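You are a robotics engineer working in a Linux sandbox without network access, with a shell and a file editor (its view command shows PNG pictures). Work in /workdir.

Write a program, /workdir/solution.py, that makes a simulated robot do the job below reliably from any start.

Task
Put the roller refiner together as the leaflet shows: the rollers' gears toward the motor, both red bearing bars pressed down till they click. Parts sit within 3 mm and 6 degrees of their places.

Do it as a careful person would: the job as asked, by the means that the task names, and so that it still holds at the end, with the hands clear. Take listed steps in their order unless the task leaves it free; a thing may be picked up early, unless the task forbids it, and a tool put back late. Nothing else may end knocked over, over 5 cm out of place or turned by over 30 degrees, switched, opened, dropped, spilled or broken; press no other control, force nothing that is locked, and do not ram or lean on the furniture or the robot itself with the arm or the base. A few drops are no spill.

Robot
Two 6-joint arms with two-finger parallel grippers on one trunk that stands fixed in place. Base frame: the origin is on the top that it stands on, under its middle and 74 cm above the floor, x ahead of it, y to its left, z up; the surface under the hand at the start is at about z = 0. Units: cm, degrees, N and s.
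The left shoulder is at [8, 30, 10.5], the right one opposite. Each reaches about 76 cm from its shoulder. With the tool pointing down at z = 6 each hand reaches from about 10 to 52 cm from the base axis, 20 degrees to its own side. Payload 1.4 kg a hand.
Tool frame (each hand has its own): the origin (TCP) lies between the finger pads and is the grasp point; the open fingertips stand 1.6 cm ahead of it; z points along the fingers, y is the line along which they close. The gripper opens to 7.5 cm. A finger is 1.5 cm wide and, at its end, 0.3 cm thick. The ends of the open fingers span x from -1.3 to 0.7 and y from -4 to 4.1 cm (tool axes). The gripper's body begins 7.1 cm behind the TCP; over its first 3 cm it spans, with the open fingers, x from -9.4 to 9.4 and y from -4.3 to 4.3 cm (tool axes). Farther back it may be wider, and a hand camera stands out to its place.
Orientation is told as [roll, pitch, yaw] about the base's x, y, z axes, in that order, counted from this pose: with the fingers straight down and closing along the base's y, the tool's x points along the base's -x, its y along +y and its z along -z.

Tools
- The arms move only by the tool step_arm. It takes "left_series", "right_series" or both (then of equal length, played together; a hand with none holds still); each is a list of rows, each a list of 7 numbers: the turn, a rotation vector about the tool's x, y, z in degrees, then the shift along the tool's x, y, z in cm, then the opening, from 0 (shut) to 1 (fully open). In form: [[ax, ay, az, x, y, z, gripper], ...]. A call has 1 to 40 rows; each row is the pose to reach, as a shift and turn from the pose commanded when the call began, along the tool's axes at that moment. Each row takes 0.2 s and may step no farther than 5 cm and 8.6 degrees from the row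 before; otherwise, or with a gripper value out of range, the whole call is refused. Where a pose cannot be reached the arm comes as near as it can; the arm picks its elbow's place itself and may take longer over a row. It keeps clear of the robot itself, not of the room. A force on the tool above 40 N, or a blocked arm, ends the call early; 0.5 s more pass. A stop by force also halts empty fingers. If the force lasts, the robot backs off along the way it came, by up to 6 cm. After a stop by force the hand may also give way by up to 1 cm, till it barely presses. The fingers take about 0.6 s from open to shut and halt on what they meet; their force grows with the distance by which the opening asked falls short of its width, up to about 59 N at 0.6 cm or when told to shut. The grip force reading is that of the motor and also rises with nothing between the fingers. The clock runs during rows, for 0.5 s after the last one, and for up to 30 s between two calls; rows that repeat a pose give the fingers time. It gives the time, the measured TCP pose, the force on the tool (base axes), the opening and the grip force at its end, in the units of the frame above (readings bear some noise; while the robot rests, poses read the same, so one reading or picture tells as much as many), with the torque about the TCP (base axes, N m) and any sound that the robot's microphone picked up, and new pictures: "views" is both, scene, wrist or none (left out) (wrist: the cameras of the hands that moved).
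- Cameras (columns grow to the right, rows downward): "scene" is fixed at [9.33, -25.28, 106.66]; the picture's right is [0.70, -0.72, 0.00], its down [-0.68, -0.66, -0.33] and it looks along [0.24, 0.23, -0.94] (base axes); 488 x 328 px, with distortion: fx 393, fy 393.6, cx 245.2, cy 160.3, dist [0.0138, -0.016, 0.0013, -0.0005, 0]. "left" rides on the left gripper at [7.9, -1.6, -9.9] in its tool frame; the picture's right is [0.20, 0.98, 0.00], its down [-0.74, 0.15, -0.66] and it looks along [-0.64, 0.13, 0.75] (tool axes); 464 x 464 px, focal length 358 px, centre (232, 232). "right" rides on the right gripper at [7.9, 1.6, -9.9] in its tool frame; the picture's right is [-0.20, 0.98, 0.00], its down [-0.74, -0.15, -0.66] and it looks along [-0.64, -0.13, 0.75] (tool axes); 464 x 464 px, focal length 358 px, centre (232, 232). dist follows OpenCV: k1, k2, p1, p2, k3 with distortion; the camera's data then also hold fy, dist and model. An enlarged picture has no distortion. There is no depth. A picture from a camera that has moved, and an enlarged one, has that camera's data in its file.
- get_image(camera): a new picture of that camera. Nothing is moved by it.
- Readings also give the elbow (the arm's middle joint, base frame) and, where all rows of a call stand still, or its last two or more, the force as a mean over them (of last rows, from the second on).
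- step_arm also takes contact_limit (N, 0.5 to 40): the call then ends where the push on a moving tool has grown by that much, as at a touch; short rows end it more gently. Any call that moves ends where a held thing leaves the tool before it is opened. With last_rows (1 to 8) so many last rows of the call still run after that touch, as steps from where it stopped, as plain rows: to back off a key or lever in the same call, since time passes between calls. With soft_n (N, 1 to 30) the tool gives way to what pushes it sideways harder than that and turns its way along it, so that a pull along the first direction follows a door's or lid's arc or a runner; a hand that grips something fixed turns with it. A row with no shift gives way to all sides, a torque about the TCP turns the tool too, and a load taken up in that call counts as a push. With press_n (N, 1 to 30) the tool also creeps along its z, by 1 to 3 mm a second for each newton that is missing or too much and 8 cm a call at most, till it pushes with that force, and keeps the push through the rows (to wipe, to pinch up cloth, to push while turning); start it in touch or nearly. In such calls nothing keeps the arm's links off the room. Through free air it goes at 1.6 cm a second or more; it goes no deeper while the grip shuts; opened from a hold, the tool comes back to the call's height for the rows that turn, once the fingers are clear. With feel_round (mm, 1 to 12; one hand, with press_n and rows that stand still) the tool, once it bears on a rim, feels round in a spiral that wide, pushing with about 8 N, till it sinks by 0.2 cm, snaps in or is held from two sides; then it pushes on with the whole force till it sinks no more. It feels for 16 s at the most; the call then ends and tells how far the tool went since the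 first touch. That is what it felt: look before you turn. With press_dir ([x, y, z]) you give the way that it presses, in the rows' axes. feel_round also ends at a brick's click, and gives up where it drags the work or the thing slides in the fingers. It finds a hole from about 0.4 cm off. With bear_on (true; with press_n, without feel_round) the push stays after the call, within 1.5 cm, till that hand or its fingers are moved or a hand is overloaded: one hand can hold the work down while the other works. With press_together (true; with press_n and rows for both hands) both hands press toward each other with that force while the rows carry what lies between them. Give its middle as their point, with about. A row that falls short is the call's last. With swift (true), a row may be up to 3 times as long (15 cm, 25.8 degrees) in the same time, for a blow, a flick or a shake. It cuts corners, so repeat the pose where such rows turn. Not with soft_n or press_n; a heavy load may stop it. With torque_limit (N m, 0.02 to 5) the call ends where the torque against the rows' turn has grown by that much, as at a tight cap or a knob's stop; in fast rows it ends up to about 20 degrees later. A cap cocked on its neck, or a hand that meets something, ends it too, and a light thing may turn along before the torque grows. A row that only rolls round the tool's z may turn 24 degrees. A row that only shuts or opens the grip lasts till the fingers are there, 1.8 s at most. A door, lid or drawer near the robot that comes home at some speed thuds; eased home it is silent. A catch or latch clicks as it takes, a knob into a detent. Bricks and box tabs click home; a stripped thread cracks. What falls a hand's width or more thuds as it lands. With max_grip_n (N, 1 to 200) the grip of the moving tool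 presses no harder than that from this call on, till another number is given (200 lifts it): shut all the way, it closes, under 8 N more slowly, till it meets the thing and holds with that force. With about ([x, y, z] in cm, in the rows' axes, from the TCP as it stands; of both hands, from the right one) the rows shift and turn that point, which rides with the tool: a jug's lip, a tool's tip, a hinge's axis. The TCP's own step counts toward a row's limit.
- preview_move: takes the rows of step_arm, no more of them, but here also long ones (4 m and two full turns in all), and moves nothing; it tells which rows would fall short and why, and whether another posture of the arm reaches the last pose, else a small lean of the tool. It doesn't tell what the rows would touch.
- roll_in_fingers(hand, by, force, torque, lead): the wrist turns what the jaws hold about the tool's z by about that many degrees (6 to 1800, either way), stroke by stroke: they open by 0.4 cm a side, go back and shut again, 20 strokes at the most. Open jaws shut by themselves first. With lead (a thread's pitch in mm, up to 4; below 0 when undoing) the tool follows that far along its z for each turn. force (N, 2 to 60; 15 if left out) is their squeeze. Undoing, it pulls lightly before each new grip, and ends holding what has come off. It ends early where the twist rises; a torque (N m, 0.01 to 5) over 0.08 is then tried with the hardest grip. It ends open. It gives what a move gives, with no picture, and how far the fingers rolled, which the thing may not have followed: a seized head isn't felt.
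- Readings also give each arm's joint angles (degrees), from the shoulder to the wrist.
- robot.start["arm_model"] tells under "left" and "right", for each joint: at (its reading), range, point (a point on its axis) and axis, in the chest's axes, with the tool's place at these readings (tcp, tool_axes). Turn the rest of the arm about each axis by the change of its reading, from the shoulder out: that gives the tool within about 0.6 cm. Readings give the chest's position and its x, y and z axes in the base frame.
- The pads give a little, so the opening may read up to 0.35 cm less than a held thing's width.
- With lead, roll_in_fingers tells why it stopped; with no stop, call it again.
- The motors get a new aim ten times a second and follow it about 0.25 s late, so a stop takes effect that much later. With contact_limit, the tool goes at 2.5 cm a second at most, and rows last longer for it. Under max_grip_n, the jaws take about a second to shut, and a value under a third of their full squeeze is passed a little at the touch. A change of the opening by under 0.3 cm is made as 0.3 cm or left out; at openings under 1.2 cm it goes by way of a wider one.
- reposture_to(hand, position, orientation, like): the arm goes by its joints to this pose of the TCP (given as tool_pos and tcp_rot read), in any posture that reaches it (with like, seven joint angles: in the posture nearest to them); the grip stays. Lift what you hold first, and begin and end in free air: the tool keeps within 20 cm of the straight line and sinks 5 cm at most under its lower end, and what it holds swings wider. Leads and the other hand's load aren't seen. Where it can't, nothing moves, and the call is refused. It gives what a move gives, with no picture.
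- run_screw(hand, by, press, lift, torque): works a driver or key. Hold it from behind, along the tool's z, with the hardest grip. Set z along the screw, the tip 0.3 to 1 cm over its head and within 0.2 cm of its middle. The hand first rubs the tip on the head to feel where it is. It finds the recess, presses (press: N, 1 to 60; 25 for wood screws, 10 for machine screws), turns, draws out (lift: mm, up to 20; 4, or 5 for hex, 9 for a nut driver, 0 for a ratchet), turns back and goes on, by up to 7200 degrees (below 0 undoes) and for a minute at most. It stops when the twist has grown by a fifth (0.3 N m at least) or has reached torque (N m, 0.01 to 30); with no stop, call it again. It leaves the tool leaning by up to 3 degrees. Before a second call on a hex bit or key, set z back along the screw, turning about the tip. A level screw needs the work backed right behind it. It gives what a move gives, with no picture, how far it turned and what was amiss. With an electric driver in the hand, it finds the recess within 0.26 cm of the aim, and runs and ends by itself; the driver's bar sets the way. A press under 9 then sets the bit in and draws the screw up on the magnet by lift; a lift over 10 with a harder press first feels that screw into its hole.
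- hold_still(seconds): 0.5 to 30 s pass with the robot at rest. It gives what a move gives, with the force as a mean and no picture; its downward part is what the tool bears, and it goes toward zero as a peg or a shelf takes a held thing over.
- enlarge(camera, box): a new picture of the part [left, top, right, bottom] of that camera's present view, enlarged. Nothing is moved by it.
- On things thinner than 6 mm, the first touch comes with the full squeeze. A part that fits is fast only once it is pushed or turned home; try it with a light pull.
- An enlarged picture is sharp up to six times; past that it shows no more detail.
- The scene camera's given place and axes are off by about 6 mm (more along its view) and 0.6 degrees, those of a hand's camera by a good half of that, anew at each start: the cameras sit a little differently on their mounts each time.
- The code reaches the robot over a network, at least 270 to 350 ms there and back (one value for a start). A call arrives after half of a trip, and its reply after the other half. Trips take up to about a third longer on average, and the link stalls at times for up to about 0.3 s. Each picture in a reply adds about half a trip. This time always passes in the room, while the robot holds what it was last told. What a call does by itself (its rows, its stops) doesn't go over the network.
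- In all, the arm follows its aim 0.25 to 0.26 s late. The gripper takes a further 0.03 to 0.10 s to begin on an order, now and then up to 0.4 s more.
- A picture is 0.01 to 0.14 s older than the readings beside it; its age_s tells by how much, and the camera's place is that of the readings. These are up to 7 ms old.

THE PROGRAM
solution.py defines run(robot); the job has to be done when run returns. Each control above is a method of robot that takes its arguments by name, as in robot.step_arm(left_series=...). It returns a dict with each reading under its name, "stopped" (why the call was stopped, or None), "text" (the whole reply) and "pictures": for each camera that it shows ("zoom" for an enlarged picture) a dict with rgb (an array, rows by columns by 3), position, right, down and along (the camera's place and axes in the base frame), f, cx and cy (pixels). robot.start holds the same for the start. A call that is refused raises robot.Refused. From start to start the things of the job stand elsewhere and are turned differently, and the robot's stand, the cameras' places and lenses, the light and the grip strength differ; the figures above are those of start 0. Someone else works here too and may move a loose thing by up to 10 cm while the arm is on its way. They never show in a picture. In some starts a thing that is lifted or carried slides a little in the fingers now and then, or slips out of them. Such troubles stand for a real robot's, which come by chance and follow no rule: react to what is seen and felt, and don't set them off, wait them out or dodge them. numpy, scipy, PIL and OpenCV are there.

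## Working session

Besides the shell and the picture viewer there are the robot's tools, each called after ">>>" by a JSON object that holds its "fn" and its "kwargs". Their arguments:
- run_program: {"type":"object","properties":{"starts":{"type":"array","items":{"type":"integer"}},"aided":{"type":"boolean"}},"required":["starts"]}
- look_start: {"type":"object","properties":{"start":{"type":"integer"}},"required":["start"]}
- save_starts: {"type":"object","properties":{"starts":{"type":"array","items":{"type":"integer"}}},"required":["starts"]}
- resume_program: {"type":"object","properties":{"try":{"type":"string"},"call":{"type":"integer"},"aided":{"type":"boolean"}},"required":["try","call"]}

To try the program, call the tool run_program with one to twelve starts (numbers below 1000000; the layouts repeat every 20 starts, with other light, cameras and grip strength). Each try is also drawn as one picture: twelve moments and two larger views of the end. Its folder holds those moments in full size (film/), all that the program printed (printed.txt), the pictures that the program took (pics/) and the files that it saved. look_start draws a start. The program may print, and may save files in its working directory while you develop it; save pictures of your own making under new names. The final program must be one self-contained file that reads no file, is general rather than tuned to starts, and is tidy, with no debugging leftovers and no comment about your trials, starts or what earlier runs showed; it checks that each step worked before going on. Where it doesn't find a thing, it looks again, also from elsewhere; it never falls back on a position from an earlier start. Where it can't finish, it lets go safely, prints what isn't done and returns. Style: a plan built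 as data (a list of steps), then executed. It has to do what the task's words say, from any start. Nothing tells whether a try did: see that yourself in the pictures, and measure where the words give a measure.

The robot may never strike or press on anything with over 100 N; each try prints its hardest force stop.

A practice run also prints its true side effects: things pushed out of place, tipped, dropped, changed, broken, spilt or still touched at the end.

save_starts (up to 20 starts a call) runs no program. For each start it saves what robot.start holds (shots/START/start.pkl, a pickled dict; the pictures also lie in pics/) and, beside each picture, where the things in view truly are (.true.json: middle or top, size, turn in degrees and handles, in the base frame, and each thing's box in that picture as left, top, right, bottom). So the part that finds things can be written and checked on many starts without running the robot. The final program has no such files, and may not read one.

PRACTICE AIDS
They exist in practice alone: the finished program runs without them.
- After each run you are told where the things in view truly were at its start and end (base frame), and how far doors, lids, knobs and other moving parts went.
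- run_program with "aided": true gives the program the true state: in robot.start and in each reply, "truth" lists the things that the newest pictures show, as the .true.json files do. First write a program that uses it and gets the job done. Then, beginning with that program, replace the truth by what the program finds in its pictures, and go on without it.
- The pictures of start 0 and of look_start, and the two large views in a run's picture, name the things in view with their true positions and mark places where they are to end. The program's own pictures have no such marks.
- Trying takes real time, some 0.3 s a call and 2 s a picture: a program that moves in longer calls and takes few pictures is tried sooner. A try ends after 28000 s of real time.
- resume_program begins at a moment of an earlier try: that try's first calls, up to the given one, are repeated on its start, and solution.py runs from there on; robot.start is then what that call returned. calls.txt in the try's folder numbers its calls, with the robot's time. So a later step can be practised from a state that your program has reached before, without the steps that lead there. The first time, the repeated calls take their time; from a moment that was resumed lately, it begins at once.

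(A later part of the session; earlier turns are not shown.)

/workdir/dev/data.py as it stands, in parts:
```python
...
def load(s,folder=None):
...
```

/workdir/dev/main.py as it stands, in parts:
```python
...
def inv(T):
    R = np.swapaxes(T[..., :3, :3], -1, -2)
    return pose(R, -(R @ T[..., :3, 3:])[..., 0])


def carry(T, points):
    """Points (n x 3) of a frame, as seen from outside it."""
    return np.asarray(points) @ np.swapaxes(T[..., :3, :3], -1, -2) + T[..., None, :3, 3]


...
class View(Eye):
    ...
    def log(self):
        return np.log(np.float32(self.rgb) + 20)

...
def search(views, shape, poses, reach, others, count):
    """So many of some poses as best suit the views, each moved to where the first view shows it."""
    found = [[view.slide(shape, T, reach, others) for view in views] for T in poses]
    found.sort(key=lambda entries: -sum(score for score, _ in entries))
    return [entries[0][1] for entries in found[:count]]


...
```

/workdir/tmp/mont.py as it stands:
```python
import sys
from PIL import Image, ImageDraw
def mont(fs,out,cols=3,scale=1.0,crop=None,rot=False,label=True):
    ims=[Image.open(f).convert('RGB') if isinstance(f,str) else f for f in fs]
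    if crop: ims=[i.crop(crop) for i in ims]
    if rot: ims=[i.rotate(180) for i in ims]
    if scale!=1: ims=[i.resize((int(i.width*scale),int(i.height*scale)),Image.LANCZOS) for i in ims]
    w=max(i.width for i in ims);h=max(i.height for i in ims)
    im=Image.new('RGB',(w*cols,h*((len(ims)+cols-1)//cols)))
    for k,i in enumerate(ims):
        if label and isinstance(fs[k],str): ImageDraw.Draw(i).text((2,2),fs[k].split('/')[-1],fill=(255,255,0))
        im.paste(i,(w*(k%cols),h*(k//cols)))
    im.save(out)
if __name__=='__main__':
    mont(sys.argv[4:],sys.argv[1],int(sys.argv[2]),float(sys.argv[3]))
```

```bash
cd /workdir && ./tr 027_start187 "set a bar on the motor" 190 | grep -v "sight REF" | head -64
```

```text
[255] ## Step: set a bar on the motor's wall
[255] plan_pick 16.0 right g57 open 2.5 part [29.52 -37.54 1.51] 1.9s
[255] plan_pick 2.8 right g1 open 3.6 part [32.76 -26.43 2.57] 0.4s
[256] travel left to [24.9 44.82 28.45] qerr [-0.35 0.65 -0.35 0.09 0.24 -0.19] 0.0s
[257] travel right to [33.12 -29.53 11.14] qerr [0.18 0.52 0.26 -0.06 -0.35 0.3] 0.0s
[258] fit#134 part BAR s 0.63/0.13 w 6.8 moved [-0.14 -0.03 -0.18] [0.3 -1.7 -0.]
[260] r settle2 4.71 to [32.66 -27.81 6.39] err [-0.13 0.01 -0.01] 0.21deg F [-1. 0. -1.] sag [-0.07 0.1 -0.12 -0.13 -0.07 -0.05]
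[261] fit#135 part BAR s 0.53/0.37 w 15.8 moved [0.09 -0.09 0.28] [-1.9 -3.1 0.1]
[263] r settle2 0.34 to [32.51 -27.76 6.71] err [0.01 0.03 -0.03] 0.17deg F [-1. -1. -1.] sag [-0.08 -0.07 -0.02 -0.2 -0.01 -0.01]
[264] r approach1 2.56 to [32.61 -26.89 4.26] err [0.09 -0.01 0.01] 0.11deg F [1. -0. 1.]
[265] set_jaws right 0.00 -> 1.12 0.0s
[266] fit#136 refit BAR s 0.53/0.23 w 12.0 moved [0.21 0.25 -0.13] [1.1 -6.2 0.3]
[266] at [-2.43 -24.93 1.21] yaw 90.5 up [0.5 -8.1] true [-2.5 -25. 1.5] yaw 0 tilt 0 inhand [0.13 -0.21 2.16]
[267] r approach1 6.83 to [32.51 -26.89 11.03] err [-0.03 -0.01 -0.03] 0.39deg F [0. -1. -3.]
[268] fit#137 refit BAR s 0.50/0.19 w 10.7 moved [0.01 0.02 -0.05] [0.1 -0.3 0.1]
[268] at [-2.4 -24.94 7.98] yaw 90.6 up [0.6 -8.9] true [-2.6 -25. 8.3] yaw 0 tilt 1 inhand [0.13 -0.21 2.21]
[269] travel right to [16.26 0.33 11.1] qerr [-0.15 -0.49 0.2 -0.29 -0.21 -0.43] 0.8s
[270] fit#138 refit BAR s 0.51/0.20 w 10.2 moved [-0.03 0.05 -0.05] [-0. 0.1 0.1]
[270] at [-19. 2.4 8.13] yaw 101.9 up [0.5 -0.2] true [-19.1 2. 8.2] yaw 12 tilt 7 inhand [0.1 -0.2 2.28]
[271] r approach1 7.81 to [16.28 0.28 3.45] err [-0. 0.07 0.33] 0.35deg F [0. 2. 4.]
[273] set_jaws right 3.60 -> 3.62 0.0s
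[274] r approach1 7.48 to [17.57 -1.87 10.83] err [0.03 -0.08 -0.03] 0.23deg F [1. 2. -1.]
[274] set_down 1.5s
[274] ## setback: the bar needs a new grip
[278] plan_pick 16.0 right g57 open 2.5 part [29.52 -37.54 1.51] 1.4s
[278] plan_pick 2.7 right g1 open 3.6 part [16.11 0.9 1.8] 0.4s
[279] travel right to [16.7 -1.96 10.43] qerr [-0.16 0.53 -0.37 0.36 -0.23 -0.05] 0.0s
[280] fit#139 part BAR s 0.69/0.29 w 15.2 moved [-0.17 0.22 0.16] [0.5 -1.3 0.2]
[282] r settle2 4.77 to [16.1 -0.15 5.98] err [-0.02 -0.06 -0.05] 0.14deg F [-1. -2. -1.] sag [-0.04 0. -0.09 -0.01 -0.06 0.02]
[283] fit#140 part BAR s 0.64/0.11 w 8.4 moved [0.15 0.07 -0.11] [1.5 -3.6 0.]
[285] r settle2 0.14 to [15.98 -0.19 5.84] err [-0.04 -0.05 -0.06] 0.14deg F [0. -1. -1.] sag [-0.06 -0.01 -0.18 -0.02 -0.05 -0.07]
[286] r approach1 2.57 to [16. 0.77 3.42] err [0.07 0.08 0.09] 0.14deg F [-1. -0. 2.]
[287] set_jaws right 0.00 -> 1.12 0.0s
[288] fit#141 refit BAR s 0.54/0.21 w 11.9 moved [0.19 -0.02 0.05] [1.9 -5.8 0.]
[288] at [-18.73 2.64 0.64] yaw 102.0 up [1.4 -11.4] true [-18.7 2.2 0.6] yaw 12 tilt 6 inhand [0.46 -0.18 1.95]
[289] r approach1 7.50 to [16.09 0.89 11.01] err [0.16 -0.06 -0.01] 0.10deg F [0. 0. -1.]
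[290] fit#142 refit BAR s 0.52/0.20 w 11.7 moved [0. 0.01 -0.] [0. -0.3 0.]
[290] at [-18.57 2.6 8.14] yaw 102.0 up [1.4 -11.7] true [-18.7 2.2 8.] yaw 12 tilt 6 inhand [0.45 -0.19 1.95]
[291] travel right to [17.43 -0.78 10.95] qerr [0.01 -0.66 0.6 -0.62 0.23 0.24] 0.1s
[292] fit#143 refit BAR s 0.47/0.25 w 10.5 moved [0.01 -0.02 0.01] [0.1 -0. 0.]
[292] at [-17.8 0.82 8.1] yaw 128.0 up [0. -0.7] true [-17.8 0.4 8.2] yaw 38 tilt 5 inhand [0.46 -0.19 1.94]
[293] r approach1 7.77 to [17.42 -0.76 3.24] err [0.05 0.14 0.3] 0.43deg F [1. 1. 4.]
[295] set_jaws right 3.60 -> 3.64 0.0s
[296] r approach1 7.49 to [19.61 -2.15 10.56] err [0.02 -0.11 -0.11] 0.39deg F [-1. 0. -2.]
[296] set_down 0.8s
[296] ## setback: the bar needs a new grip
[300] plan_pick 16.0 right g57 open 2.5 part [29.52 -37.54 1.51] 1.5s
[300] plan_pick 2.7 right g1 open 3.6 part [17.26 -0.62 1.8] 0.4s
[301] travel right to [19.07 -2.91 10.43] qerr [-0.13 0.63 -0.46 0.41 -0.27 -0.25] 0.0s
[302] fit#144 part BAR s 0.66/0.29 w 14.6 moved [0.03 0.2 0.14] [1.3 -1. -0.1]
[304] r settle2 4.72 to [17.99 -1.5 5.96] err [-0.02 0. -0.07] 0.24deg F [-1. -1. -1.] sag [-0.09 -0.11 -0.01 -0. -0.08 0.11]
[305] fit#145 part BAR s 0.51/0.13 w 9.8 moved [0.04 0.1 -0.12] [2.5 -1.8 0.]
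[308] r settle3 0.14 to [17.89 -1.59 5.81] err [-0.02 0.03 -0.06] 0.33deg F [0. -0. -1.] sag [-0.02 -0.1 -0.14 -0.09 -0.06 -0.03]
[309] r approach1 2.53 to [17.46 -0.73 3.39] err [0.04 0.08 0.06] 0.02deg F [1. 1. 1.]
[310] set_jaws right 0.00 -> 1.14 0.0s
[311] fit#146 refit BAR s 0.43/0.20 w 9.3 moved [0.06 -0.04 0.17] [0.1 -0.7 0.1]
[311] at [-17.69 1.11 0.64] yaw 128.3 up [0.7 -5.] true [-17.5 0.8 0.6] yaw 38 tilt 6 inhand [0.38 -0.03 1.8]
[312] r approach1 7.50 to [17.48 -0.7 10.87] err [0.1 0.08 0.14] 0.45deg F [-1. -3. -3.]
[313] fit#147 refit BAR s 0.44/0.25 w 9.9 moved [-0.01 -0. 0.13] [1.3 -0.3 0.3]
[313] at [-17.59 1.2 8.47] yaw 128.7 up [1.7 -6.5] true [-17.5 0.9 8.3] yaw 38 tilt 6 inhand [0.33 -0.04 1.68]
[314] travel right to [39.74 -1.57 15.64] qerr [0.13 -0.75 0.43 -0.68 0.11 -0.31] 0.1s
[316] r settle2 0.39 to [39.74 -1.57 15.64] err [0.07 0.09 0.31] 0.38deg F [-4. -4. -4.] sag [-0.02 -0.35 0.92 -0.65 0.05 0.11]
[317] travel left to [49.11 10.92 17.02] qerr [0.27 -0.71 0.24 0.27 -0.71 0.18] 0.0s
[317] watch 1 camera [16.73 16.75 27.94] own [3.22 -10.69 22.01] 1.9s
```

```bash
cd /workdir && cat > tmp/t64.py <<'E'
from data import *
import pickle
D=pickle.load(open(f'runs/{sys.argv[1]}/log.pkl','rb'));log=D['log']
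for k in map(int,sys.argv[3:]):
    name,args,rep=log[k];h='left' if 'left_series' in args else 'right' if 'right_series' in args else args.get('camera','left')
    print(k,name,h,rep.get(h+'_tool_pos'),rep.get(h+'_tcp_rot'),'open',rep.get(h+'_opening'),'grip',rep.get(h+'_grasp_force'),[l for l in rep['text'].splitlines() if l.startswith('heard')],[(t['centre'],t['yaw'],t['tilt']) for t in rep.get('truth',[]) if sys.argv[2] in t['name']])
E
./py tmp/t64.py 027_start189 pan 77 80 81 82 83 84 85 91 109 110 111 112 113 114 115 116 121 138 139 140 141 142 150 170 171 172 173 174; ./tr 027_start189 "" 190 | grep -v "sight REF" | awk '/\[161\] plan_pick/,/\[180\]/' | head -24; cat dev/events.py | head -40
```

```text
77 get_image left None None open None grip None [] [([27.5, 19.7, 1.7], -99.0, 0)]
80 step_arm left [28.73, 28.09, 3.25] [1.7, -21.0, -10.6] open 2.51 grip 0.0 [] [([27.5, 19.7, 1.7], -99.0, 0)]
81 step_arm left [28.77, 27.95, 3.25] [1.2, -21.3, -10.5] open 0.23 grip 57.1 [] [([27.5, 19.6, 1.7], -100.0, 0)]
82 get_image left None None open None grip None [] [([27.5, 19.6, 1.7], -100.0, 0)]
83 step_arm left [28.91, 27.82, 9.07] [1.1, -22.3, -10.2] open 0.0 grip 43.1 [] [([27.5, 20.3, 1.7], -99.0, 0)]
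84 step_arm left [28.89, 27.86, 9.04] [1.2, -22.1, -10.2] open 0.0 grip 43.1 [] [([27.5, 20.3, 1.7], -99.0, 0)]
85 step_arm left [28.89, 27.85, 9.04] [1.2, -22.1, -10.2] open 1.49 grip 0.1 [] [([27.5, 20.3, 1.7], -99.0, 0)]
91 get_image left None None open None grip None [] [([27.5, 20.3, 1.7], -99.0, 0)]
109 step_arm right [25.28, 12.94, 3.5] [4.9, -20.1, -12.8] open 2.48 grip 0.0 [] [([27.5, 20.3, 1.7], -99.0, 0)]
110 step_arm right [25.32, 13.09, 3.5] [5.2, -20.2, -13.1] open 0.23 grip 57.4 [] [([27.6, 20.3, 1.7], -99.0, 0)]
111 get_image right None None open None grip None [] [([27.6, 20.3, 1.7], -99.0, 0)]
112 step_arm right [25.4, 13.47, 6.91] [5.9, -20.3, -13.2] open 0.0 grip 44.2 [] [([27.5, 20.3, 1.7], -99.0, 0)]
113 step_arm left [25.48, 43.66, 26.82] [-1.0, -39.1, 36.5] open 1.49 grip 0.0 [] [([27.5, 20.3, 1.7], -99.0, 0)]
114 reposture_to left [25.49, 43.64, 26.83] [-0.9, -39.1, 36.4] open 1.49 grip 0.1 [] [([27.5, 20.3, 1.7], -99.0, 0)]
115 step_arm right [25.4, 13.47, 6.91] [5.9, -20.3, -13.2] open 0.0 grip 44.1 [] [([27.5, 20.3, 1.7], -99.0, 0)]
116 step_arm right [25.4, 13.47, 6.9] [5.9, -20.3, -13.2] open 1.49 grip 0.1 [] [([27.5, 20.3, 1.7], -99.0, 0)]
121 get_image left None None open None grip None [] [([27.5, 20.3, 1.7], -99.0, 0)]
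138 step_arm right [25.24, 13.03, 3.74] [5.1, -19.2, -13.6] open 1.19 grip 0.0 [] [([27.5, 20.3, 1.7], -99.0, 0)]
139 step_arm right [25.27, 13.01, 3.67] [5.0, -19.1, -13.1] open 0.23 grip 57.2 [] [([27.5, 20.2, 1.7], -99.0, 0)]
140 get_image right None None open None grip None [] [([27.5, 20.2, 1.7], -99.0, 0)]
141 step_arm right [25.46, 13.43, 7.08] [5.9, -19.3, -13.5] open 0.0 grip 43.8 [] [([27.6, 20.3, 1.7], -99.0, 0)]
142 step_arm left [25.48, 43.77, 27.15] [0.7, -40.0, 34.0] open 1.49 grip 0.1 [] [([27.6, 20.3, 1.7], -99.0, 0)]
150 get_image left None None open None grip None [] [([27.6, 20.3, 1.7], -99.0, 0)]
170 step_arm right [24.1, 13.38, 6.27] [4.5, -17.5, -13.1] open 1.19 grip 0.1 [] [([27.6, 20.3, 1.7], -99.0, 0)]
171 step_arm right [23.96, 13.29, 6.19] [4.2, -17.3, -13.1] open 1.19 grip 0.0 [] [([27.6, 20.3, 1.7], -99.0, 0)]
172 step_arm right [24.91, 13.13, 3.85] [4.6, -17.5, -13.3] open 1.19 grip 0.1 [] [([27.6, 20.3, 1.7], -99.0, 0)]
173 step_arm right [24.91, 13.16, 3.74] [4.5, -17.5, -13.0] open 0.23 grip 56.9 [] [([27.6, 20.3, 1.7], -99.0, 0)]
174 get_image right None None open None grip None [] [([27.6, 20.3, 1.7], -99.0, 0)]
[161] plan_pick 7.8 right g6 open 1.3 part [27.46 20.17 0.33] 0.7s
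[162] travel left to [25.9 43.42 26.62] qerr [-0.41 0.21 0.45 0.34 -0.35 0.07] 0.0s
[163] travel right to [23.59 12.31 9.74] qerr [-0.12 -0.57 -0.16 -0.17 -0.34 -0.18] 0.1s
[164] fit#93 part PAN s 0.29/0.23 w 6.4 moved [0.55 0.35 0.94] [0.4 -2.6 0.6]
[166] r settle2 4.78 to [25.47 12.34 5.82] err [-0.04 0.03 -0.08] 0.10deg F [1. 3. -0.] sag [-0.04 -0.13 0.07 -0.04 0.04 -0.05]
[167] fit#94 part PAN s 0.31/0.24 w 9.8 moved [0.08 0.08 0.03] [-0.6 0.1 -0.6]
[171] r settle4 0.23 to [25.47 12.49 5.93] err [-0.05 0.01 0.01] 0.15deg F [0. 2. 0.] sag [0.02 -0.12 -0.01 -0.16 -0.01 -0.03]
[172] r approach1 2.62 to [26.33 12.34 3.48] err [0.02 0. 0.1] 0.34deg F [0. 0. 1.]
[173] set_jaws right 0.00 -> 0.23 0.0s
[174] fit#95 refit PAN s 0.37/0.23 w 8.8 moved [0.14 -0.04 0.01] [0.6 0.1 0.2]
[174] at [-7.24 22.08 1.15] yaw -99.3 up [-0.8 -0.6] true [-7.4 21.8 0.8] yaw -9 tilt 0 inhand [0.05 8.43 1.56]
[175] r approach1 7.39 to [26.35 12.37 10.87] err [0.07 0.12 0.17] 0.29deg F [0. 3. 1.]
[176] fit#96 refit PAN s 0.42/0.30 w 10.0 moved [0.37 -0.19 -0.45] [-1.7 -1.9 -0.6]
[176] at [-6.84 22.05 8.25] yaw -99.8 up [0.4 1.6] true [-7.4 21.9 8.2] yaw -10 tilt 1 inhand [-0.18 8.3 2.11]
[177] travel right to [34.62 -9.88 15.14] qerr [0.06 0.64 -0.49 0.18 0.13 0.12] 0.2s
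[179] r settle2 0.20 to [34.62 -9.88 15.14] err [-0.04 0.08 0.01] 0.28deg F [-1. -2. -3.] sag [-0.07 0.03 -0.18 0.05 0.09 -0.]
[180] travel left to [31.26 11.15 20.04] qerr [0.12 -0.11 -0.62 0.18 -0.52 0.28] 0.0s
from data import *
import re
for f in sorted(glob.glob('runs/'+sys.argv[1]+'*/log.pkl')):
    for i,(n,k,rep) in enumerate(pickle.load(open(f,'rb'))['log']):
        if isinstance(rep,dict) and n!='get_image' and 'text' in rep:
            for l in rep['text'].split('\n'):
                if not re.match(r'(left|right)[_ ](tool|tcp|wrist|moment|open|grasp|joint|elbow|mean)|time|chest|truth',l):print(f[5:-8],i,l[:200])
        if isinstance(rep,tuple):print(f[5:-8],i,'REFUSED',n,rep)
```

```bash
cd /workdir && cat > tmp/t65.py <<'E'
from data import *
import pickle,collections
S=collections.defaultdict(list)
for f in sorted(glob.glob('runs/027_*/log.pkl')+glob.glob('runs/026_*/log.pkl')):
    D=pickle.load(open(f,'rb'))
    for x in D['recs']:
        if x['tag'] in('refit','gauge') and x['worth']>4:
            i,name,cam,mount,op,_,_=x['views'][0]
            log=D['log'];held=next(y[1] for y in log[i::-1] if name+'_series' in y[1])[name+'_series'][-1][6]==0
            if not held or op<0.08:continue
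            H=m.inv(x['pose'])@cam@m.inv(mount);y=H[:3,1];k=np.abs(y).argmax()
            e=np.eye(3)[k]*np.sign(y[k]);w=np.degrees(np.cross(y,e))@H[:3,:3]
            pad=m.carry(H,[(0,0,1.05)])[0]
            S[x['shape'],round(op*2)/2,k,x['tag']].append([w[0],w[2],abs(pad[k])])
    del D
for k,v in sorted(S.items()):
    v=np.array(v);print(k,len(v),'rms turn x,z',np.sqrt((v[:,:2]**2).mean(0)).round(1),'max',np.abs(v[:,:2]).max(0).round(1),'pad',v[:,2].mean().round(2),v[:,2].std().round(2))
E
./py tmp/t65.py; sed -n '/def hopper_shape/,/^def /p' dev/src/20_models.py
```

```text
('BAR', 1.0, np.int64(1), 'gauge') 166 rms turn x,z [1.  0.3] max [4.7 1.5] pad 0.01 0.03
('BAR', 1.0, np.int64(1), 'refit') 90 rms turn x,z [2.1 0.8] max [6.1 2.5] pad 0.02 0.02
('BAR', 1.0, np.int64(2), 'refit') 98 rms turn x,z [1.7 0.4] max [5.9 0.8] pad 0.56 0.02
('BAR', 1.5, np.int64(1), 'refit') 2 rms turn x,z [2.8 0.9] max [3.9 1.2] pad 0.07 0.05
('CHUTE', 0.0, np.int64(1), 'gauge') 120 rms turn x,z [0.3 0.2] max [1.  0.7] pad 3.7 0.13
('CHUTE', 0.0, np.int64(1), 'refit') 43 rms turn x,z [0.2 0.2] max [0.5 0.4] pad 3.65 0.02
('HOPPER', 0.0, np.int64(0), 'gauge') 4 rms turn x,z [0.6 0.8] max [0.8 0.8] pad 2.57 0.01
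('HOPPER', 0.0, np.int64(0), 'refit') 2 rms turn x,z [0.6 0.6] max [0.8 0.7] pad 2.55 0.0
('HOPPER', 0.0, np.int64(1), 'gauge') 8 rms turn x,z [0.3 0.4] max [0.5 0.5] pad 3.29 0.02
('HOPPER', 0.0, np.int64(1), 'refit') 4 rms turn x,z [0.1 0.3] max [0.2 0.4] pad 3.36 0.01
('HOPPER', 5.5, np.int64(0), 'gauge') 71 rms turn x,z [0.4 0.2] max [1.1 0.5] pad 0.02 0.02
('HOPPER', 5.5, np.int64(0), 'refit') 34 rms turn x,z [0.4 0.2] max [0.9 0.4] pad 0.01 0.01
('HOPPER', 7.0, np.int64(1), 'refit') 3 rms turn x,z [0.  0.1] max [0.1 0.2] pad 0.0 0.0
('PAN', 0.0, np.int64(0), 'gauge') 209 rms turn x,z [0.9 0.4] max [3.4 1.4] pad 8.36 0.05
('PAN', 0.0, np.int64(0), 'refit') 53 rms turn x,z [0.8 0.5] max [2.  1.9] pad 8.38 0.05
('ROLLER', 4.0, np.int64(1), 'gauge') 362 rms turn x,z [0.5 0.2] max [1.1 0.5] pad 0.01 0.01
('ROLLER', 4.0, np.int64(1), 'refit') 120 rms turn x,z [0.1 0.2] max [0.2 0.4] pad 0.01 0.0
def hopper_shape():
    solids, marks = ears(1.35, 2.28, "blue")
    end = [(-2.7, 4.2), (2.7, 4.2), (2.7, 2.62), (1.41, 0.05), (-1.41, 0.05), (-2.7, 2.62)]
    for s in (-1, 1):
        slope = [(2.7 * s, 2.62), (2.4 * s, 2.62), (1.11 * s, 0.05), (1.41 * s, 0.05)]
        solids += [(corners, "blue") for corners in (
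            prism(Y, (3.5 * s, 3.2 * s), end), prism(Y, (-3.5, 3.5), slope),
            box((2.7 * s, 2.4 * s), (-3.5, 3.5), (2.62, 4.2)),
            box((-0.39, 0.39), (3.5 * s, 4.05 * s), (1.44, 2.28)))]
    return Shape(solids, marks, gap=0.15)


def chute_shape():
```

```bash
cd /workdir && ./tr 027_start180 "set a bar on the motor" 190 | grep -v "sight REF" | head -72 | cut -c1-150;  ./tr 027_start180 "set a bar on the front" 190 | grep -v "sight REF" | sed -n 14,42p | cut -c1-150
```

```text
[304] ## Step: set a bar on the motor's wall
[304] plan_pick 15.7 right g62 open 2.5 part [36.02 -25.52 1.4] 2.7s
[304] plan_pick 14.3 right g62 open 3.5 part [15.09 -9.09 0.63] 3.4s
[305] travel left to [25.02 43.36 26.65] qerr [0.3 0.63 0.32 -0.64 0.59 0.23] 0.0s
[306] travel right to [17.72 -3.92 9.39] qerr [-0.32 -0.29 -0.69 0.34 -0.26 0.23] 0.1s
[307] fit#140 part BAR s 0.70/0.63 w 15.2 moved [-0.02 0.38 -0.03] [-0.1 -0.9 0.2]
[309] r settle2 5.33 to [17.67 -3.53 4.48] err [0.04 -0.05 -0.01] 0.13deg F [-1. -0. 0.] sag [0.08 -0.02 -0. -0.07 -0.03 0.01]
[310] fit#141 part BAR s 0.56/0.47 w 18.8 moved [0.05 0.03 0.03] [0.7 1.1 -0.1]
[312] r settle2 0.12 to [17.81 -3.56 4.53] err [-0.08 0.02 -0.1] 0.28deg F [0. 1. -0.] sag [-0.14 -0.22 -0. -0.05 -0.21 -0.2]
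[313] r approach1 2.50 to [17.81 -3.53 1.93] err [0. 0.07 0.08] 0.30deg F [-1. -0. 1.]
[314] set_jaws right 0.00 -> 0.99 0.0s
[315] fit#142 refit BAR s 0.54/0.48 w 14.1 moved [0.19 0.11 -0.01] [-1.1 -3.5 0.4]
[315] at [-20.02 -7.01 -0.38] yaw 57.3 up [1.5 -57.2] true [-19.9 -7.6 -0.3] yaw -33 tilt 91 inhand [5.67 -1.01 1.32]
[316] r approach1 7.51 to [17.79 -3.47 9.43] err [0.01 -0.13 0.02] 0.17deg F [0. -1. -2.]
[317] fit#143 refit BAR s 0.63/0.54 w 17.1 moved [-0.02 0.01 -0.03] [0.1 -0.4 -0.1]
[317] at [-20.04 -7.08 7.1] yaw 57.3 up [1.8 -57.2] true [-19.9 -7.5 7.2] yaw -33 tilt 91 inhand [5.67 -0.99 1.35]
[318] travel right to [18.04 -1.38 14.03] qerr [0.2 0.28 -0.64 0.21 0.26 -0.56] 0.2s
[319] fit#144 refit BAR s 0.61/0.54 w 16.5 moved [0.01 0.03 -0.01] [-0.1 0. -0.2]
[319] at [-22.87 2.16 12.99] yaw -14.6 up [-11.6 -42.6] true [-23.1 1.5 13.] yaw 257 tilt 47 inhand [5.66 -0.97 1.38]
[320] travel left to [12.62 6.34 19.12] qerr [0.52 -0.19 -0.56 0.99 -0.32 0.53] 0.0s
[321] fit#145 part BAR s 0.66/0.09 w 4.7 moved [-0.18 -1.04 0.29] [-1.2 -0.4 3.6]
[321] ## setback: the bar isn't where it was
[323] l approach1 0.07 to [12.75 6.59 19.26] err [0.02 0.07 0.02] 0.01deg F [1. -0. -1.]
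[327] travel left to [25.02 43.36 26.65] qerr [-0.33 -0.34 0.82 -0.68 0.06 -0.41] 0.0s
[328] travel right to [28.11 -14. 16.7] qerr [0.12 0.18 0.18 -0.16 0.37 -0.27] 0.1s
[329] fit#146 refit BAR s 0.58/0.42 w 15.5 moved [0.02 0.03 -0.] [0.1 0. -0.2]
[329] at [-12.54 -9.74 15.05] yaw -23.8 up [-9.6 -43.3] true [-12.7 -10.1 15.3] yaw 248 tilt 47 inhand [5.66 -0.95 1.4]
[330] travel left to [23.72 -5.53 21.03] qerr [0.18 -0.58 0.24 0.22 -0.37 0.24] 0.0s
[331] fit#147 part BAR s 0.62/0.06 w 3.4 moved [0.16 -0.73 0.64] [-2. -0.6 4.3]
[331] ## setback: the bar isn't where it was
[333] l approach1 0.06 to [23.75 -5.28 21.12] err [0.05 0.03 0.] 0.14deg F [1. 0. 1.]
[337] travel left to [25.02 43.36 26.65] qerr [-0.33 0.26 0.45 -0.71 0.1 -0.48] 0.0s
[338] travel right to [31.45 13.67 19.94] qerr [-0.13 -1.29 1.59 -0.84 -0.07 -0.08] 0.0s
[339] fit#148 refit BAR s 0.52/0.38 w 13.6 moved [-0.01 -0.01 0.02] [-0.1 -0. -0.1]
[339] at [-9.82 14.58 18.31] yaw 8.8 up [-4.5 -40.9] true [-9.9 14.2 18.2] yaw -80 tilt 43 inhand [5.67 -0.94 1.38]
[340] travel left to [22.75 17.87 24.59] qerr [-0.08 -0.11 -0.41 0.2 -0.65 -0.13] 0.0s
[341] fit#149 part BAR s 0.62/0.30 w 11.4 moved [-0.05 -0.49 -0.24] [-0.9 1.9 0.8]
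[343] l settle2 3.99 to [24.08 15.3 22.03] err [0.02 0.05 0.02] 0.05deg F [0. 0. 0.] sag [-0.18 -0.09 0.11 -0.15 -0.1 -0.24]
[344] fit#150 part BAR s 0.64/0.29 w 19.8 moved [0.13 0.02 -0.17] [3.8 0.1 0.3]
[348] l settle4 0.28 to [24.2 15.1 22.05] err [0.07 -0.02 0.14] 0.35deg F [-1. -1. -0.] sag [0.06 -0.06 -0.2 0.25 0.12 0.33]
[349] l approach1 2.67 to [25.19 13.6 20.17] err [-0.07 -0.02 -0.05] 0.24deg F [0. 1. 2.]
[350] set_jaws left 0.00 -> 1.12 0.0s
[351] fit#151 refit BAR s 0.55/0.42 w 12.6 moved [-0.18 0.25 0.34] [-0.6 -0.7 -0.2]
[351] at [-9.84 14.3 17.96] yaw 10.3 up [-5.6 -38.9] true [-9.9 14.3 18.2] yaw -80 tilt 43 inhand [0.24 -0.01 1.47]
[353] set_jaws right 3.50 -> 3.50 0.0s
[354] r approach1 6.12 to [32.44 9.07 24.21] err [-0.06 -0.03 0.06] 0.41deg F [-2. -2. -3.]
[355] travel right to [25.25 -43.8 27.22] qerr [0.55 0.34 -0.22 -0.13 0.12 0.27] 0.0s
[356] fit#152 refit BAR s 0.55/0.45 w 13.0 moved [-0.01 -0.01 -0.] [-0.1 0.2 -0.]
[356] at [-9.85 14.31 17.91] yaw 10.3 up [-5.9 -38.9] true [-9.9 14.3 18.1] yaw -80 tilt 43 inhand [0.25 -0.02 1.47]
[356] hand_over right cost 4.9 2.5s
[357] travel left to [17.59 1.06 10.42] qerr [0.64 -0.59 0.6 -0.38 0.57 0.21] 0.2s
[358] fit#153 refit BAR s 0.58/0.48 w 13.6 moved [-0. 0.01 0.01] [0.1 -0. 0.1]
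[358] at [-17.43 2.9 8.08] yaw -24.2 up [-0. -0.3] true [-17.5 3. 7.9] yaw 246 tilt 1 inhand [0.26 -0. 1.46]
[359] l approach1 7.72 to [17.59 1.05 2.71] err [0.03 -0.1 0.39] 0.25deg F [-0. 0. 4.]
[361] set_jaws left 3.60 -> 3.64 0.0s
[362] l approach1 7.46 to [15.3 1.92 10.17] err [-0.09 -0.01 -0.12] 0.18deg F [0. 0. -2.]
[362] set_down 1.4s
[362] ## setback: the bar needs a new grip
[366] plan_pick 16.0 right g62 open 2.5 part [36.02 -25.52 1.4] 2.2s
[366] plan_pick 4.2 left g1 open 3.6 part [17.82 0.96 1.8] 0.7s
[367] travel left to [15.16 2.17 10.43] qerr [0.05 0.44 -0.26 -0.04 -0. -0.09] 0.0s
[368] fit#154 part BAR s 0.64/0.23 w 12.3 moved [0.25 -0.13 0.15] [2.3 -1.4 -0.2]
[370] l settle2 4.76 to [16.83 1.18 5.97] err [-0.07 0.05 -0.08] 0.13deg F [0. -1. -0.] sag [0.11 0.03 -0.21 0.1 0.03 0.01]
[371] fit#155 part BAR s 0.52/0.41 w 17.2 moved [-0.07 0.04 0.11] [-1.4 0.8 0.1]
[375] l settle4 0.23 to [16.82 1.32 6.08] err [-0.01 0.03 -0.] 0.14deg F [1. -1. 0.] sag [-0.02 -0.09 -0.1 0.06 -0.04 -0.05]
[376] l approach1 2.60 to [17.66 0.98 3.64] err [0.09 -0.11 0.14] 0.31deg F [-0. -0. 1.]
[377] set_jaws left 0.00 -> 1.12 0.0s
[378] fit#156 refit BAR s 0.51/0.38 w 11.7 moved [0. -0.01 0.14] [-0.7 0.2 0.2]
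[378] at [-17.36 2.68 0.77] yaw -24.4 up [0.2 0.4] true [-17.5 2.7 0.6] yaw 246 tilt 1 inhand [0.43 -0. 1.9]
[379] l approach1 7.50 to [17.72 0.97 11.08] err [0.01 0.18 -0.07] 0.24deg F [0. 0. -1.]
[380] fit#157 refit BAR s 0.53/0.34 w 12.4 moved [-0.02 -0.01 0.01] [-0.3 0.3 -0.1]
[380] at [-17.37 2.82 8.21] yaw -24.7 up [0.1 -0.1] true [-17.5 2.8 7.9] yaw 246 tilt 1 inhand [0.44 -0.02 1.88]
[436] at [0.79 -23.67 7.36] yaw 81.2 up [-0.7 -57.3] true [1.2 -23.8 7.5] yaw -9 tilt 90 inhand [5.69 -0.89 1.42]
[437] travel right to [31.45 13.67 19.94] qerr [-0.08 -0.57 0.08 0.09 0.52 -0.22] 0.8s
[438] fit#176 refit BAR s 0.52/0.45 w 13.3 moved [0.01 0.18 -0.25] [-3.5 -2.1 -1.5]
[438] at [-9.68 14.88 18.08] yaw 7.5 up [-3. -41.2] true [-9.7 14.5 17.9] yaw -81 tilt 44 inhand [5.63 -0.95 1.71]
[439] travel left to [22.9 18.28 24.23] qerr [0.14 -0.18 -0.12 0.28 -0.36 0.11] 0.0s
[440] fit#177 part BAR s 0.58/0.25 w 10.5 moved [-0.09 -0.51 -0.21] [-0.8 1.8 0.8]
[442] l settle2 3.94 to [24.2 15.65 21.75] err [0.01 0.07 -0.1] 0.26deg F [-1. -2. -3.] sag [-0.09 0.04 -0.13 0.01 0.17 -0.04]
[443] fit#178 part BAR s 0.62/0.32 w 19.4 moved [0.13 0.02 -0.16] [3.9 0.1 0.3]
[445] l settle2 0.33 to [24.32 15.44 21.79] err [-0.06 -0.06 0.09] 0.18deg F [0. 0. 0.] sag [0.05 0.11 -0.01 -0.07 0.14 0.]
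[446] l approach1 2.66 to [25.31 13.92 19.93] err [0.02 -0.08 -0.04] 0.71deg F [0. 2. 3.]
[447] set_jaws left 0.00 -> 1.16 0.0s
[448] fit#179 refit BAR s 0.58/0.44 w 13.7 moved [-0.26 0.27 0.37] [-0.9 -0.6 -0.6]
[448] at [-9.77 14.54 17.75] yaw 8.7 up [-4.2 -39.5] true [-9.8 14.6 18.] yaw -81 tilt 44 inhand [0.36 -0.01 1.34]
[450] set_jaws right 3.50 -> 3.50 0.0s
[451] r approach1 6.02 to [32.6 9.18 24.25] err [-0.03 0.02 0.22] 0.34deg F [-3. -1. -2.]
[452] travel right to [25.25 -43.8 27.22] qerr [-0.06 0. -0.17 0.37 -0.37 0.03] 0.0s
[453] fit#180 refit BAR s 0.56/0.44 w 13.8 moved [-0. -0. 0.] [0. 0.1 0.1]
[453] at [-9.8 14.54 17.7] yaw 8.8 up [-4.4 -39.4] true [-9.8 14.6 17.9] yaw -81 tilt 44 inhand [0.36 -0.01 1.34]
[453] hand_over right cost 3.2 3.2s
[454] travel left to [17.61 0.94 10.33] qerr [-0.03 -0.71 0.98 -0.6 0.26 -0.17] 0.1s
[455] fit#181 refit BAR s 0.56/0.38 w 13.8 moved [-0. 0.01 0.05] [-0. -0.2 0.1]
[455] at [-17.78 2.82 8.01] yaw -32.1 up [0.3 -0.4] true [-17.9 2.9 7.8] yaw 238 tilt 1 inhand [0.35 -0.01 1.29]
[456] l approach1 7.64 to [17.62 0.93 2.59] err [0.07 -0.24 0.43] 0.32deg F [-1. -1. 5.]
[458] set_jaws left 3.60 -> 3.64 0.0s
[459] l approach1 7.46 to [15.53 1.95 10.08] err [-0.11 0.01 -0.14] 0.09deg F [-0. 1. -3.]
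[459] set_down 1.3s
[459] ## setback: the bar needs a new grip
[463] plan_pick 2.4 left g1 open 3.6 part [17.71 0.89 1.8] 0.5s
[464] travel left to [15.24 2.45 10.43] qerr [-0.11 0.48 -0.21 -0.2 -0.14 -0.11] 0.0s
```

```bash
cd /workdir && ./tr 027_start198 "set a bar on the front" 190 | grep -v "sight REF" | head -50 | cut -c1-150; ./tr 027_start196 "set a bar on the motor" 190 | grep -v "sight REF" | sed -n 10,34p | cut -c1-150
```

```text
[330] ## Step: set a bar on the front wall
[330] plan_pick 14.5 left g61 open 1.9 part [8.47 -12.24 0.68] 2.7s
[331] travel right to [25.85 -43.26 26.22] qerr [0.13 0.27 -0.37 0.1 -0.1 -0.36] 0.0s
[332] travel left to [10.62 -14.31 8.89] qerr [0.06 -0.84 0.27 -0.01 0.29 0.27] 0.1s
[333] fit#150 part BAR s 0.68/0.66 w 15.5 moved [0.04 -0.68 0.39] [-0.7 -1.2 -0.3]
[335] l settle2 5.15 to [11.4 -16.4 4.78] err [-0.1 0.06 0.16] 0.22deg F [-0. 3. -2.] sag [0.13 0.15 0.1 -0.3 0.08 -0.06]
[336] fit#151 part BAR s 0.63/0.59 w 22.3 moved [0.01 0.07 0.14] [0.4 0.3 0.1]
[340] l settle4 0.14 to [11.43 -16.35 4.89] err [-0.01 0.06 -0.] 0.17deg F [-0. 6. -2.] sag [0.16 0.09 -0.17 -0.11 0.06 0.01]
[341] l approach1 2.62 to [11.9 -17.13 2.45] err [0.09 0. 0.14] 0.45deg F [-0. -0. 1.]
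[342] set_jaws left 0.00 -> 0.99 0.0s
[343] fit#152 refit BAR s 0.59/0.57 w 17.0 moved [0.05 0.02 -0.03] [0. 0.1 -0.5]
[343] at [-22.17 -16.67 0.3] yaw -57.9 up [0.5 -57.3] true [-22.2 -16.2 -0.3] yaw 212 tilt 90 inhand [5.62 -0.85 -0.62]
[344] l approach1 7.46 to [12. -17.14 10.04] err [0.1 -0.02 0.35] 0.28deg F [0. 0. -2.]
[345] fit#153 refit BAR s 0.60/0.58 w 17.2 moved [-0.01 -0.02 -0.01] [-0. -0.2 0.2]
[345] at [-22.05 -16.73 8.08] yaw -57.7 up [0.8 -57.3] true [-22.2 -16.4 7.4] yaw 212 tilt 90 inhand [5.61 -0.86 -0.61]
[346] travel left to [19.48 1.81 15.23] qerr [0.05 0.25 -0.86 0.79 0.12 -0.16] 0.1s
[347] fit#154 refit BAR s 0.59/0.56 w 16.8 moved [-0.01 0.02 -0.01] [-0.1 0.1 0.1]
[347] at [-5.6 -0.09 14.84] yaw -161.3 up [-19.7 -42.] true [-5.6 0.1 14.7] yaw 109 tilt 55 inhand [5.61 -0.88 -0.61]
[348] travel right to [23.15 -3.39 19.46] qerr [0.06 0.1 -0.31 0.16 0.79 0.04] 0.0s
[349] fit#155 part BAR s 0.60/0.24 w 12.0 moved [0.03 0.23 -0.2] [-3.2 -0.7 -0.8]
[351] r settle2 3.70 to [23.98 -0.1 17.98] err [-0.04 -0.03 -0.04] 0.34deg F [-0. 0. -1.] sag [-0.12 0.03 0.08 -0.33 -0.27 -0.11]
[352] fit#156 part BAR s 0.55/0.24 w 16.0 moved [0.37 0.17 -0.25] [-5. -3.1 -3.1]
[354] r settle2 0.48 to [24.02 0.35 17.98] err [0.05 -0.01 -0.11] 0.08deg F [0. 0. -1.] sag [0.01 -0.06 -0.08 -0.1 -0.11 0.01]
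[355] r approach1 2.53 to [24.93 2.36 16.6] err [-0.1 -0.06 -0.2] 0.74deg F [-1. -3. -2.]
[356] set_jaws right 0.00 -> 1.25 0.0s
[357] fit#157 refit BAR s 0.29/0.06 w 3.2 moved [-0.16 -0.08 -0.18] [3.3 0.4 1.4]
[357] at [-4.96 0.34 14.44] yaw -162.3 up [-21.6 -38.] true [-5.5 0.1 14.6] yaw 109 tilt 55 inhand [0.34 -0.09 1.89]
[358] set_jaws right 3.60 -> 3.57 0.0s
[358] ## setback: the fingers didn't close on the bar as they should
[362] r approach1 6.80 to [23.37 -3.41 19.52] err [-0.02 0.05 0.3] 0.44deg F [1. 1. 2.]
[364] travel right to [25.85 -43.26 26.22] qerr [0.07 -0.08 0.34 -0.26 -0.33 0.21] 0.0s
[365] travel left to [28.6 -12.71 21.8] qerr [-0.31 -0.38 0.34 0.87 -0.16 -0.25] 0.0s
[366] fit#158 refit BAR s 0.58/0.54 w 16.4 moved [0.01 0. -0.03] [-0.1 0.4 -0.]
[366] at [2.76 -13.34 21.22] yaw -139.2 up [-19.4 -13.8] true [2.5 -13.4 20.8] yaw 130 tilt 25 inhand [5.61 -0.91 -0.59]
[367] travel right to [30.92 -14.3 28.25] qerr [-0.18 -0.15 0.2 -0.05 0.41 0.37] 0.0s
[368] fit#159 part BAR s 0.61/0.00 w 0.1 moved [0.13 -0.02 -0.54] [-2.6 -2.2 -1.5]
[368] ## setback: the bar isn't where it was
[372] r approach1 0.04 to [30.96 -14.47 28.19] err [0.02 -0.02 0.03] 0.14deg F [-0. 1. 0.]
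[374] travel right to [25.85 -43.26 26.22] qerr [0.17 0.13 -0.14 0.01 -0.25 -0.18] 0.0s
[375] travel left to [30.08 -4.31 19.74] qerr [-0.1 -0.51 1.06 -0.74 -0.13 0.4] 0.0s
[376] fit#160 refit BAR s 0.59/0.56 w 16.9 moved [-0. 0.02 0.02] [0.1 -0.1 0.2]
[376] at [4.39 -4.96 17.95] yaw -149.1 up [-9.9 -45.1] true [4.3 -5. 17.8] yaw 121 tilt 54 inhand [5.61 -0.92 -0.62]
[377] travel right to [35.31 -8.2 22.99] qerr [-0.28 -0.55 0.78 -0.26 0.39 0.31] 0.0s
[378] fit#161 part BAR s 0.59/0.34 w 12.3 moved [-0.07 0.23 -0.55] [-2.8 -2.6 -1.]
[380] r settle2 4.02 to [35.01 -4.9 20.94] err [0.08 -0.01 -0.12] 0.17deg F [0. -0. 0.] sag [0.05 -0.08 -0.14 0.23 -0.06 -0.1]
[381] fit#162 part BAR s 0.46/0.29 w 13.8 moved [0.06 -0.02 0.18] [4. 2.2 0.9]
[384] r settle3 0.22 to [35.22 -5.08 20.85] err [0.05 -0.08 0.08] 0.17deg F [0. 0. 1.] sag [-0.01 -0.2 0.08 0.02 -0.02 -0.11]
[385] r approach1 2.71 to [35.2 -2.81 19.59] err [-0.14 -0.04 0.1] 0.41deg F [-0. -1. 1.]
[386] set_jaws right 0.00 -> 1.14 0.0s
[387] fit#163 refit BAR s 0.49/0.20 w 9.9 moved [-0. -0.25 0.08] [-0.3 0.1 -0.4]
[275] r approach1 2.63 to [32.65 -36.15 4.42] err [0.02 0.03 0.03] 0.36deg F [0. 1. 2.]
[276] set_jaws right 0.00 -> 1.12 0.0s
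[277] fit#144 refit BAR s 0.55/0.23 w 12.6 moved [0.14 -0.11 -0.09] [1.6 -4.8 0.3]
[277] at [-2.39 -25.1 1.34] yaw -89.9 up [1.3 4.8] true [-2.5 -25. 1.5] yaw 0 tilt 2 inhand [-0.24 -0.14 2.11]
[278] r approach1 7.11 to [32.59 -36.16 11.42] err [0.12 0.02 -0.11] 0.20deg F [-1. -1. -3.]
[279] fit#145 refit BAR s 0.51/0.25 w 11.7 moved [0.01 0.02 -0.07] [0.5 -0.4 0.]
[279] at [-2.25 -25. 8.3] yaw -89.8 up [0.8 5.4] true [-2.3 -25. 8.4] yaw 0 tilt 1 inhand [-0.28 -0.15 2.17]
[280] travel right to [39.55 -12.09 16.07] qerr [0.45 -0.55 -0.35 -0.45 0.73 -0.59] 3.4s
[282] r settle2 0.48 to [39.55 -12.09 16.07] err [0.06 0.03 -0.09] 0.53deg F [1. -0. -1.] sag [-0.02 -0.01 0.02 0.01 -0.2 0.06]
[283] travel left to [29.55 -2.79 18.18] qerr [0.38 -0.69 -0.27 0.55 0.53 -0.08] 0.0s
[283] watch 1 camera [-10.86 20.9 20.23] own [4.97 3.01 27.28] 1.9s
[285] fit#148 gauge BAR s 0.50/0.31 w 15.3 moved [0.14 0.25 0.23] [-0.9 -7.2 0.]
[285] at [4.62 0.26 13.18] yaw 90.1 up [-1.2 -7.6] true [4.7 0.2 13.1] yaw 180 tilt 7
[285] fit#149 gauge BAR s 0.50/0.31 w 15.3 moved [0. -0. -0.] [0. -0.2 0.]
[285] at [4.62 0.26 13.18] yaw 90.1 up [-1.2 -7.8] true [4.7 0.2 13.1] yaw 180 tilt 7
[285] ## setback: the bar has slid in the fingers
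[290] travel left to [24.92 44.46 27.72] qerr [-0.15 0.23 0.46 -0.49 -0.31 0.35] 0.0s
[291] travel right to [39.61 -12.24 15.92] qerr [0.15 -0.47 0.5 -0.13 0.34 0.08] 0.0s
[293] r settle2 0.19 to [39.61 -12.24 15.92] err [0.07 -0.02 -0.12] 0.16deg F [-0. -1. -2.] sag [0.03 -0. -0.24 0.38 -0.04 -0.01]
[294] travel left to [32.07 -0.53 15.4] qerr [0.19 -0.12 -0.6 0.5 -0.53 -0.33] 0.0s
[294] watch 1 camera [1.27 23.09 19.15] own [6.62 2.6 26.98] 2.1s
[296] fit#152 gauge BAR s 0.48/0.25 w 13.8 moved [-0.04 0.09 0.02] [0.2 0.8 -0.2]
[296] at [4.44 0.07 12.95] yaw 89.7 up [0.2 0.7] true [4.5 0.1 13.] yaw 180 tilt 1
[296] fit#153 gauge BAR s 0.48/0.27 w 13.9 moved [-0. 0.02 0.01] [-0. 0.2 0.]
[296] at [4.44 0.09 12.95] yaw 89.7 up [0.1 0.9] true [4.5 0.1 13.] yaw 180 tilt 1
```

```bash
cd /workdir && cat > tmp/t66.py <<'E'
import re,glob,sys,numpy as np
seqs=[]
for f in sorted(sum((glob.glob(f'runs/{r}_*/trace.txt') for r in sys.argv[1:]),[])):
    cur=[];last=None
    for l in open(f):
        m=re.search(r' approach1 (\S+) to \[(.*?)\] err \[(.*?)\]',l)
        if m:
            p=np.array(m[2].split(),float);e=np.array(m[3].split(),float)
            if last is not None and np.linalg.norm((p-last)[:2])<0.35 and 0.4<last[2]-p[2]<1.2 and cur:cur.append(e+np.r_[(p-p0)[:2],0])
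            else:
                if len(cur)>2:seqs.append(np.array(cur))
                cur=[e] if float(m[1])<1.5 else [];p0=p
            last=p
        else:
            if len(cur)>2:seqs.append(np.array(cur))
            cur=[];last=None
print(len(seqs))
for k in range(6):
    E=np.array([s[k] for s in seqs if len(s)>k]);print(k,len(E),'mean',E.mean(0).round(2),'rms',np.sqrt((E**2).mean(0)).round(2),end=' ')
    if k:
        P=np.array([s[k-1] for s in seqs if len(s)>k]);b=(P*E).sum(0)/(P*P).sum(0);print('slope',b.round(2),'rest',(E-b*P).std(0).round(2),end='')
    print()
E
python3 tmp/t66.py 026 027
```

```text
307
0 307 mean [0.01 0.   0.05] rms [0.06 0.05 0.14] 
1 307 mean [ 0.01 -0.    0.05] rms [0.06 0.05 0.14] slope [0.61 0.45 0.67] rest [0.05 0.04 0.11]
2 307 mean [ 0.01 -0.    0.09] rms [0.06 0.05 0.18] slope [0.71 0.71 0.77] rest [0.05 0.04 0.14]
3 142 mean [ 0.02 -0.02  0.25] rms [0.06 0.06 0.3 ] slope [0.56 0.63 0.85] rest [0.05 0.04 0.19]
4 22 mean [-0.   -0.    0.06] rms [0.06 0.06 0.09] slope [0.56 0.93 0.58] rest [0.05 0.04 0.06]
5 22 mean [-0.01  0.01  0.08] rms [0.05 0.06 0.12] slope [0.48 0.64 1.06] rest [0.04 0.04 0.07]
```

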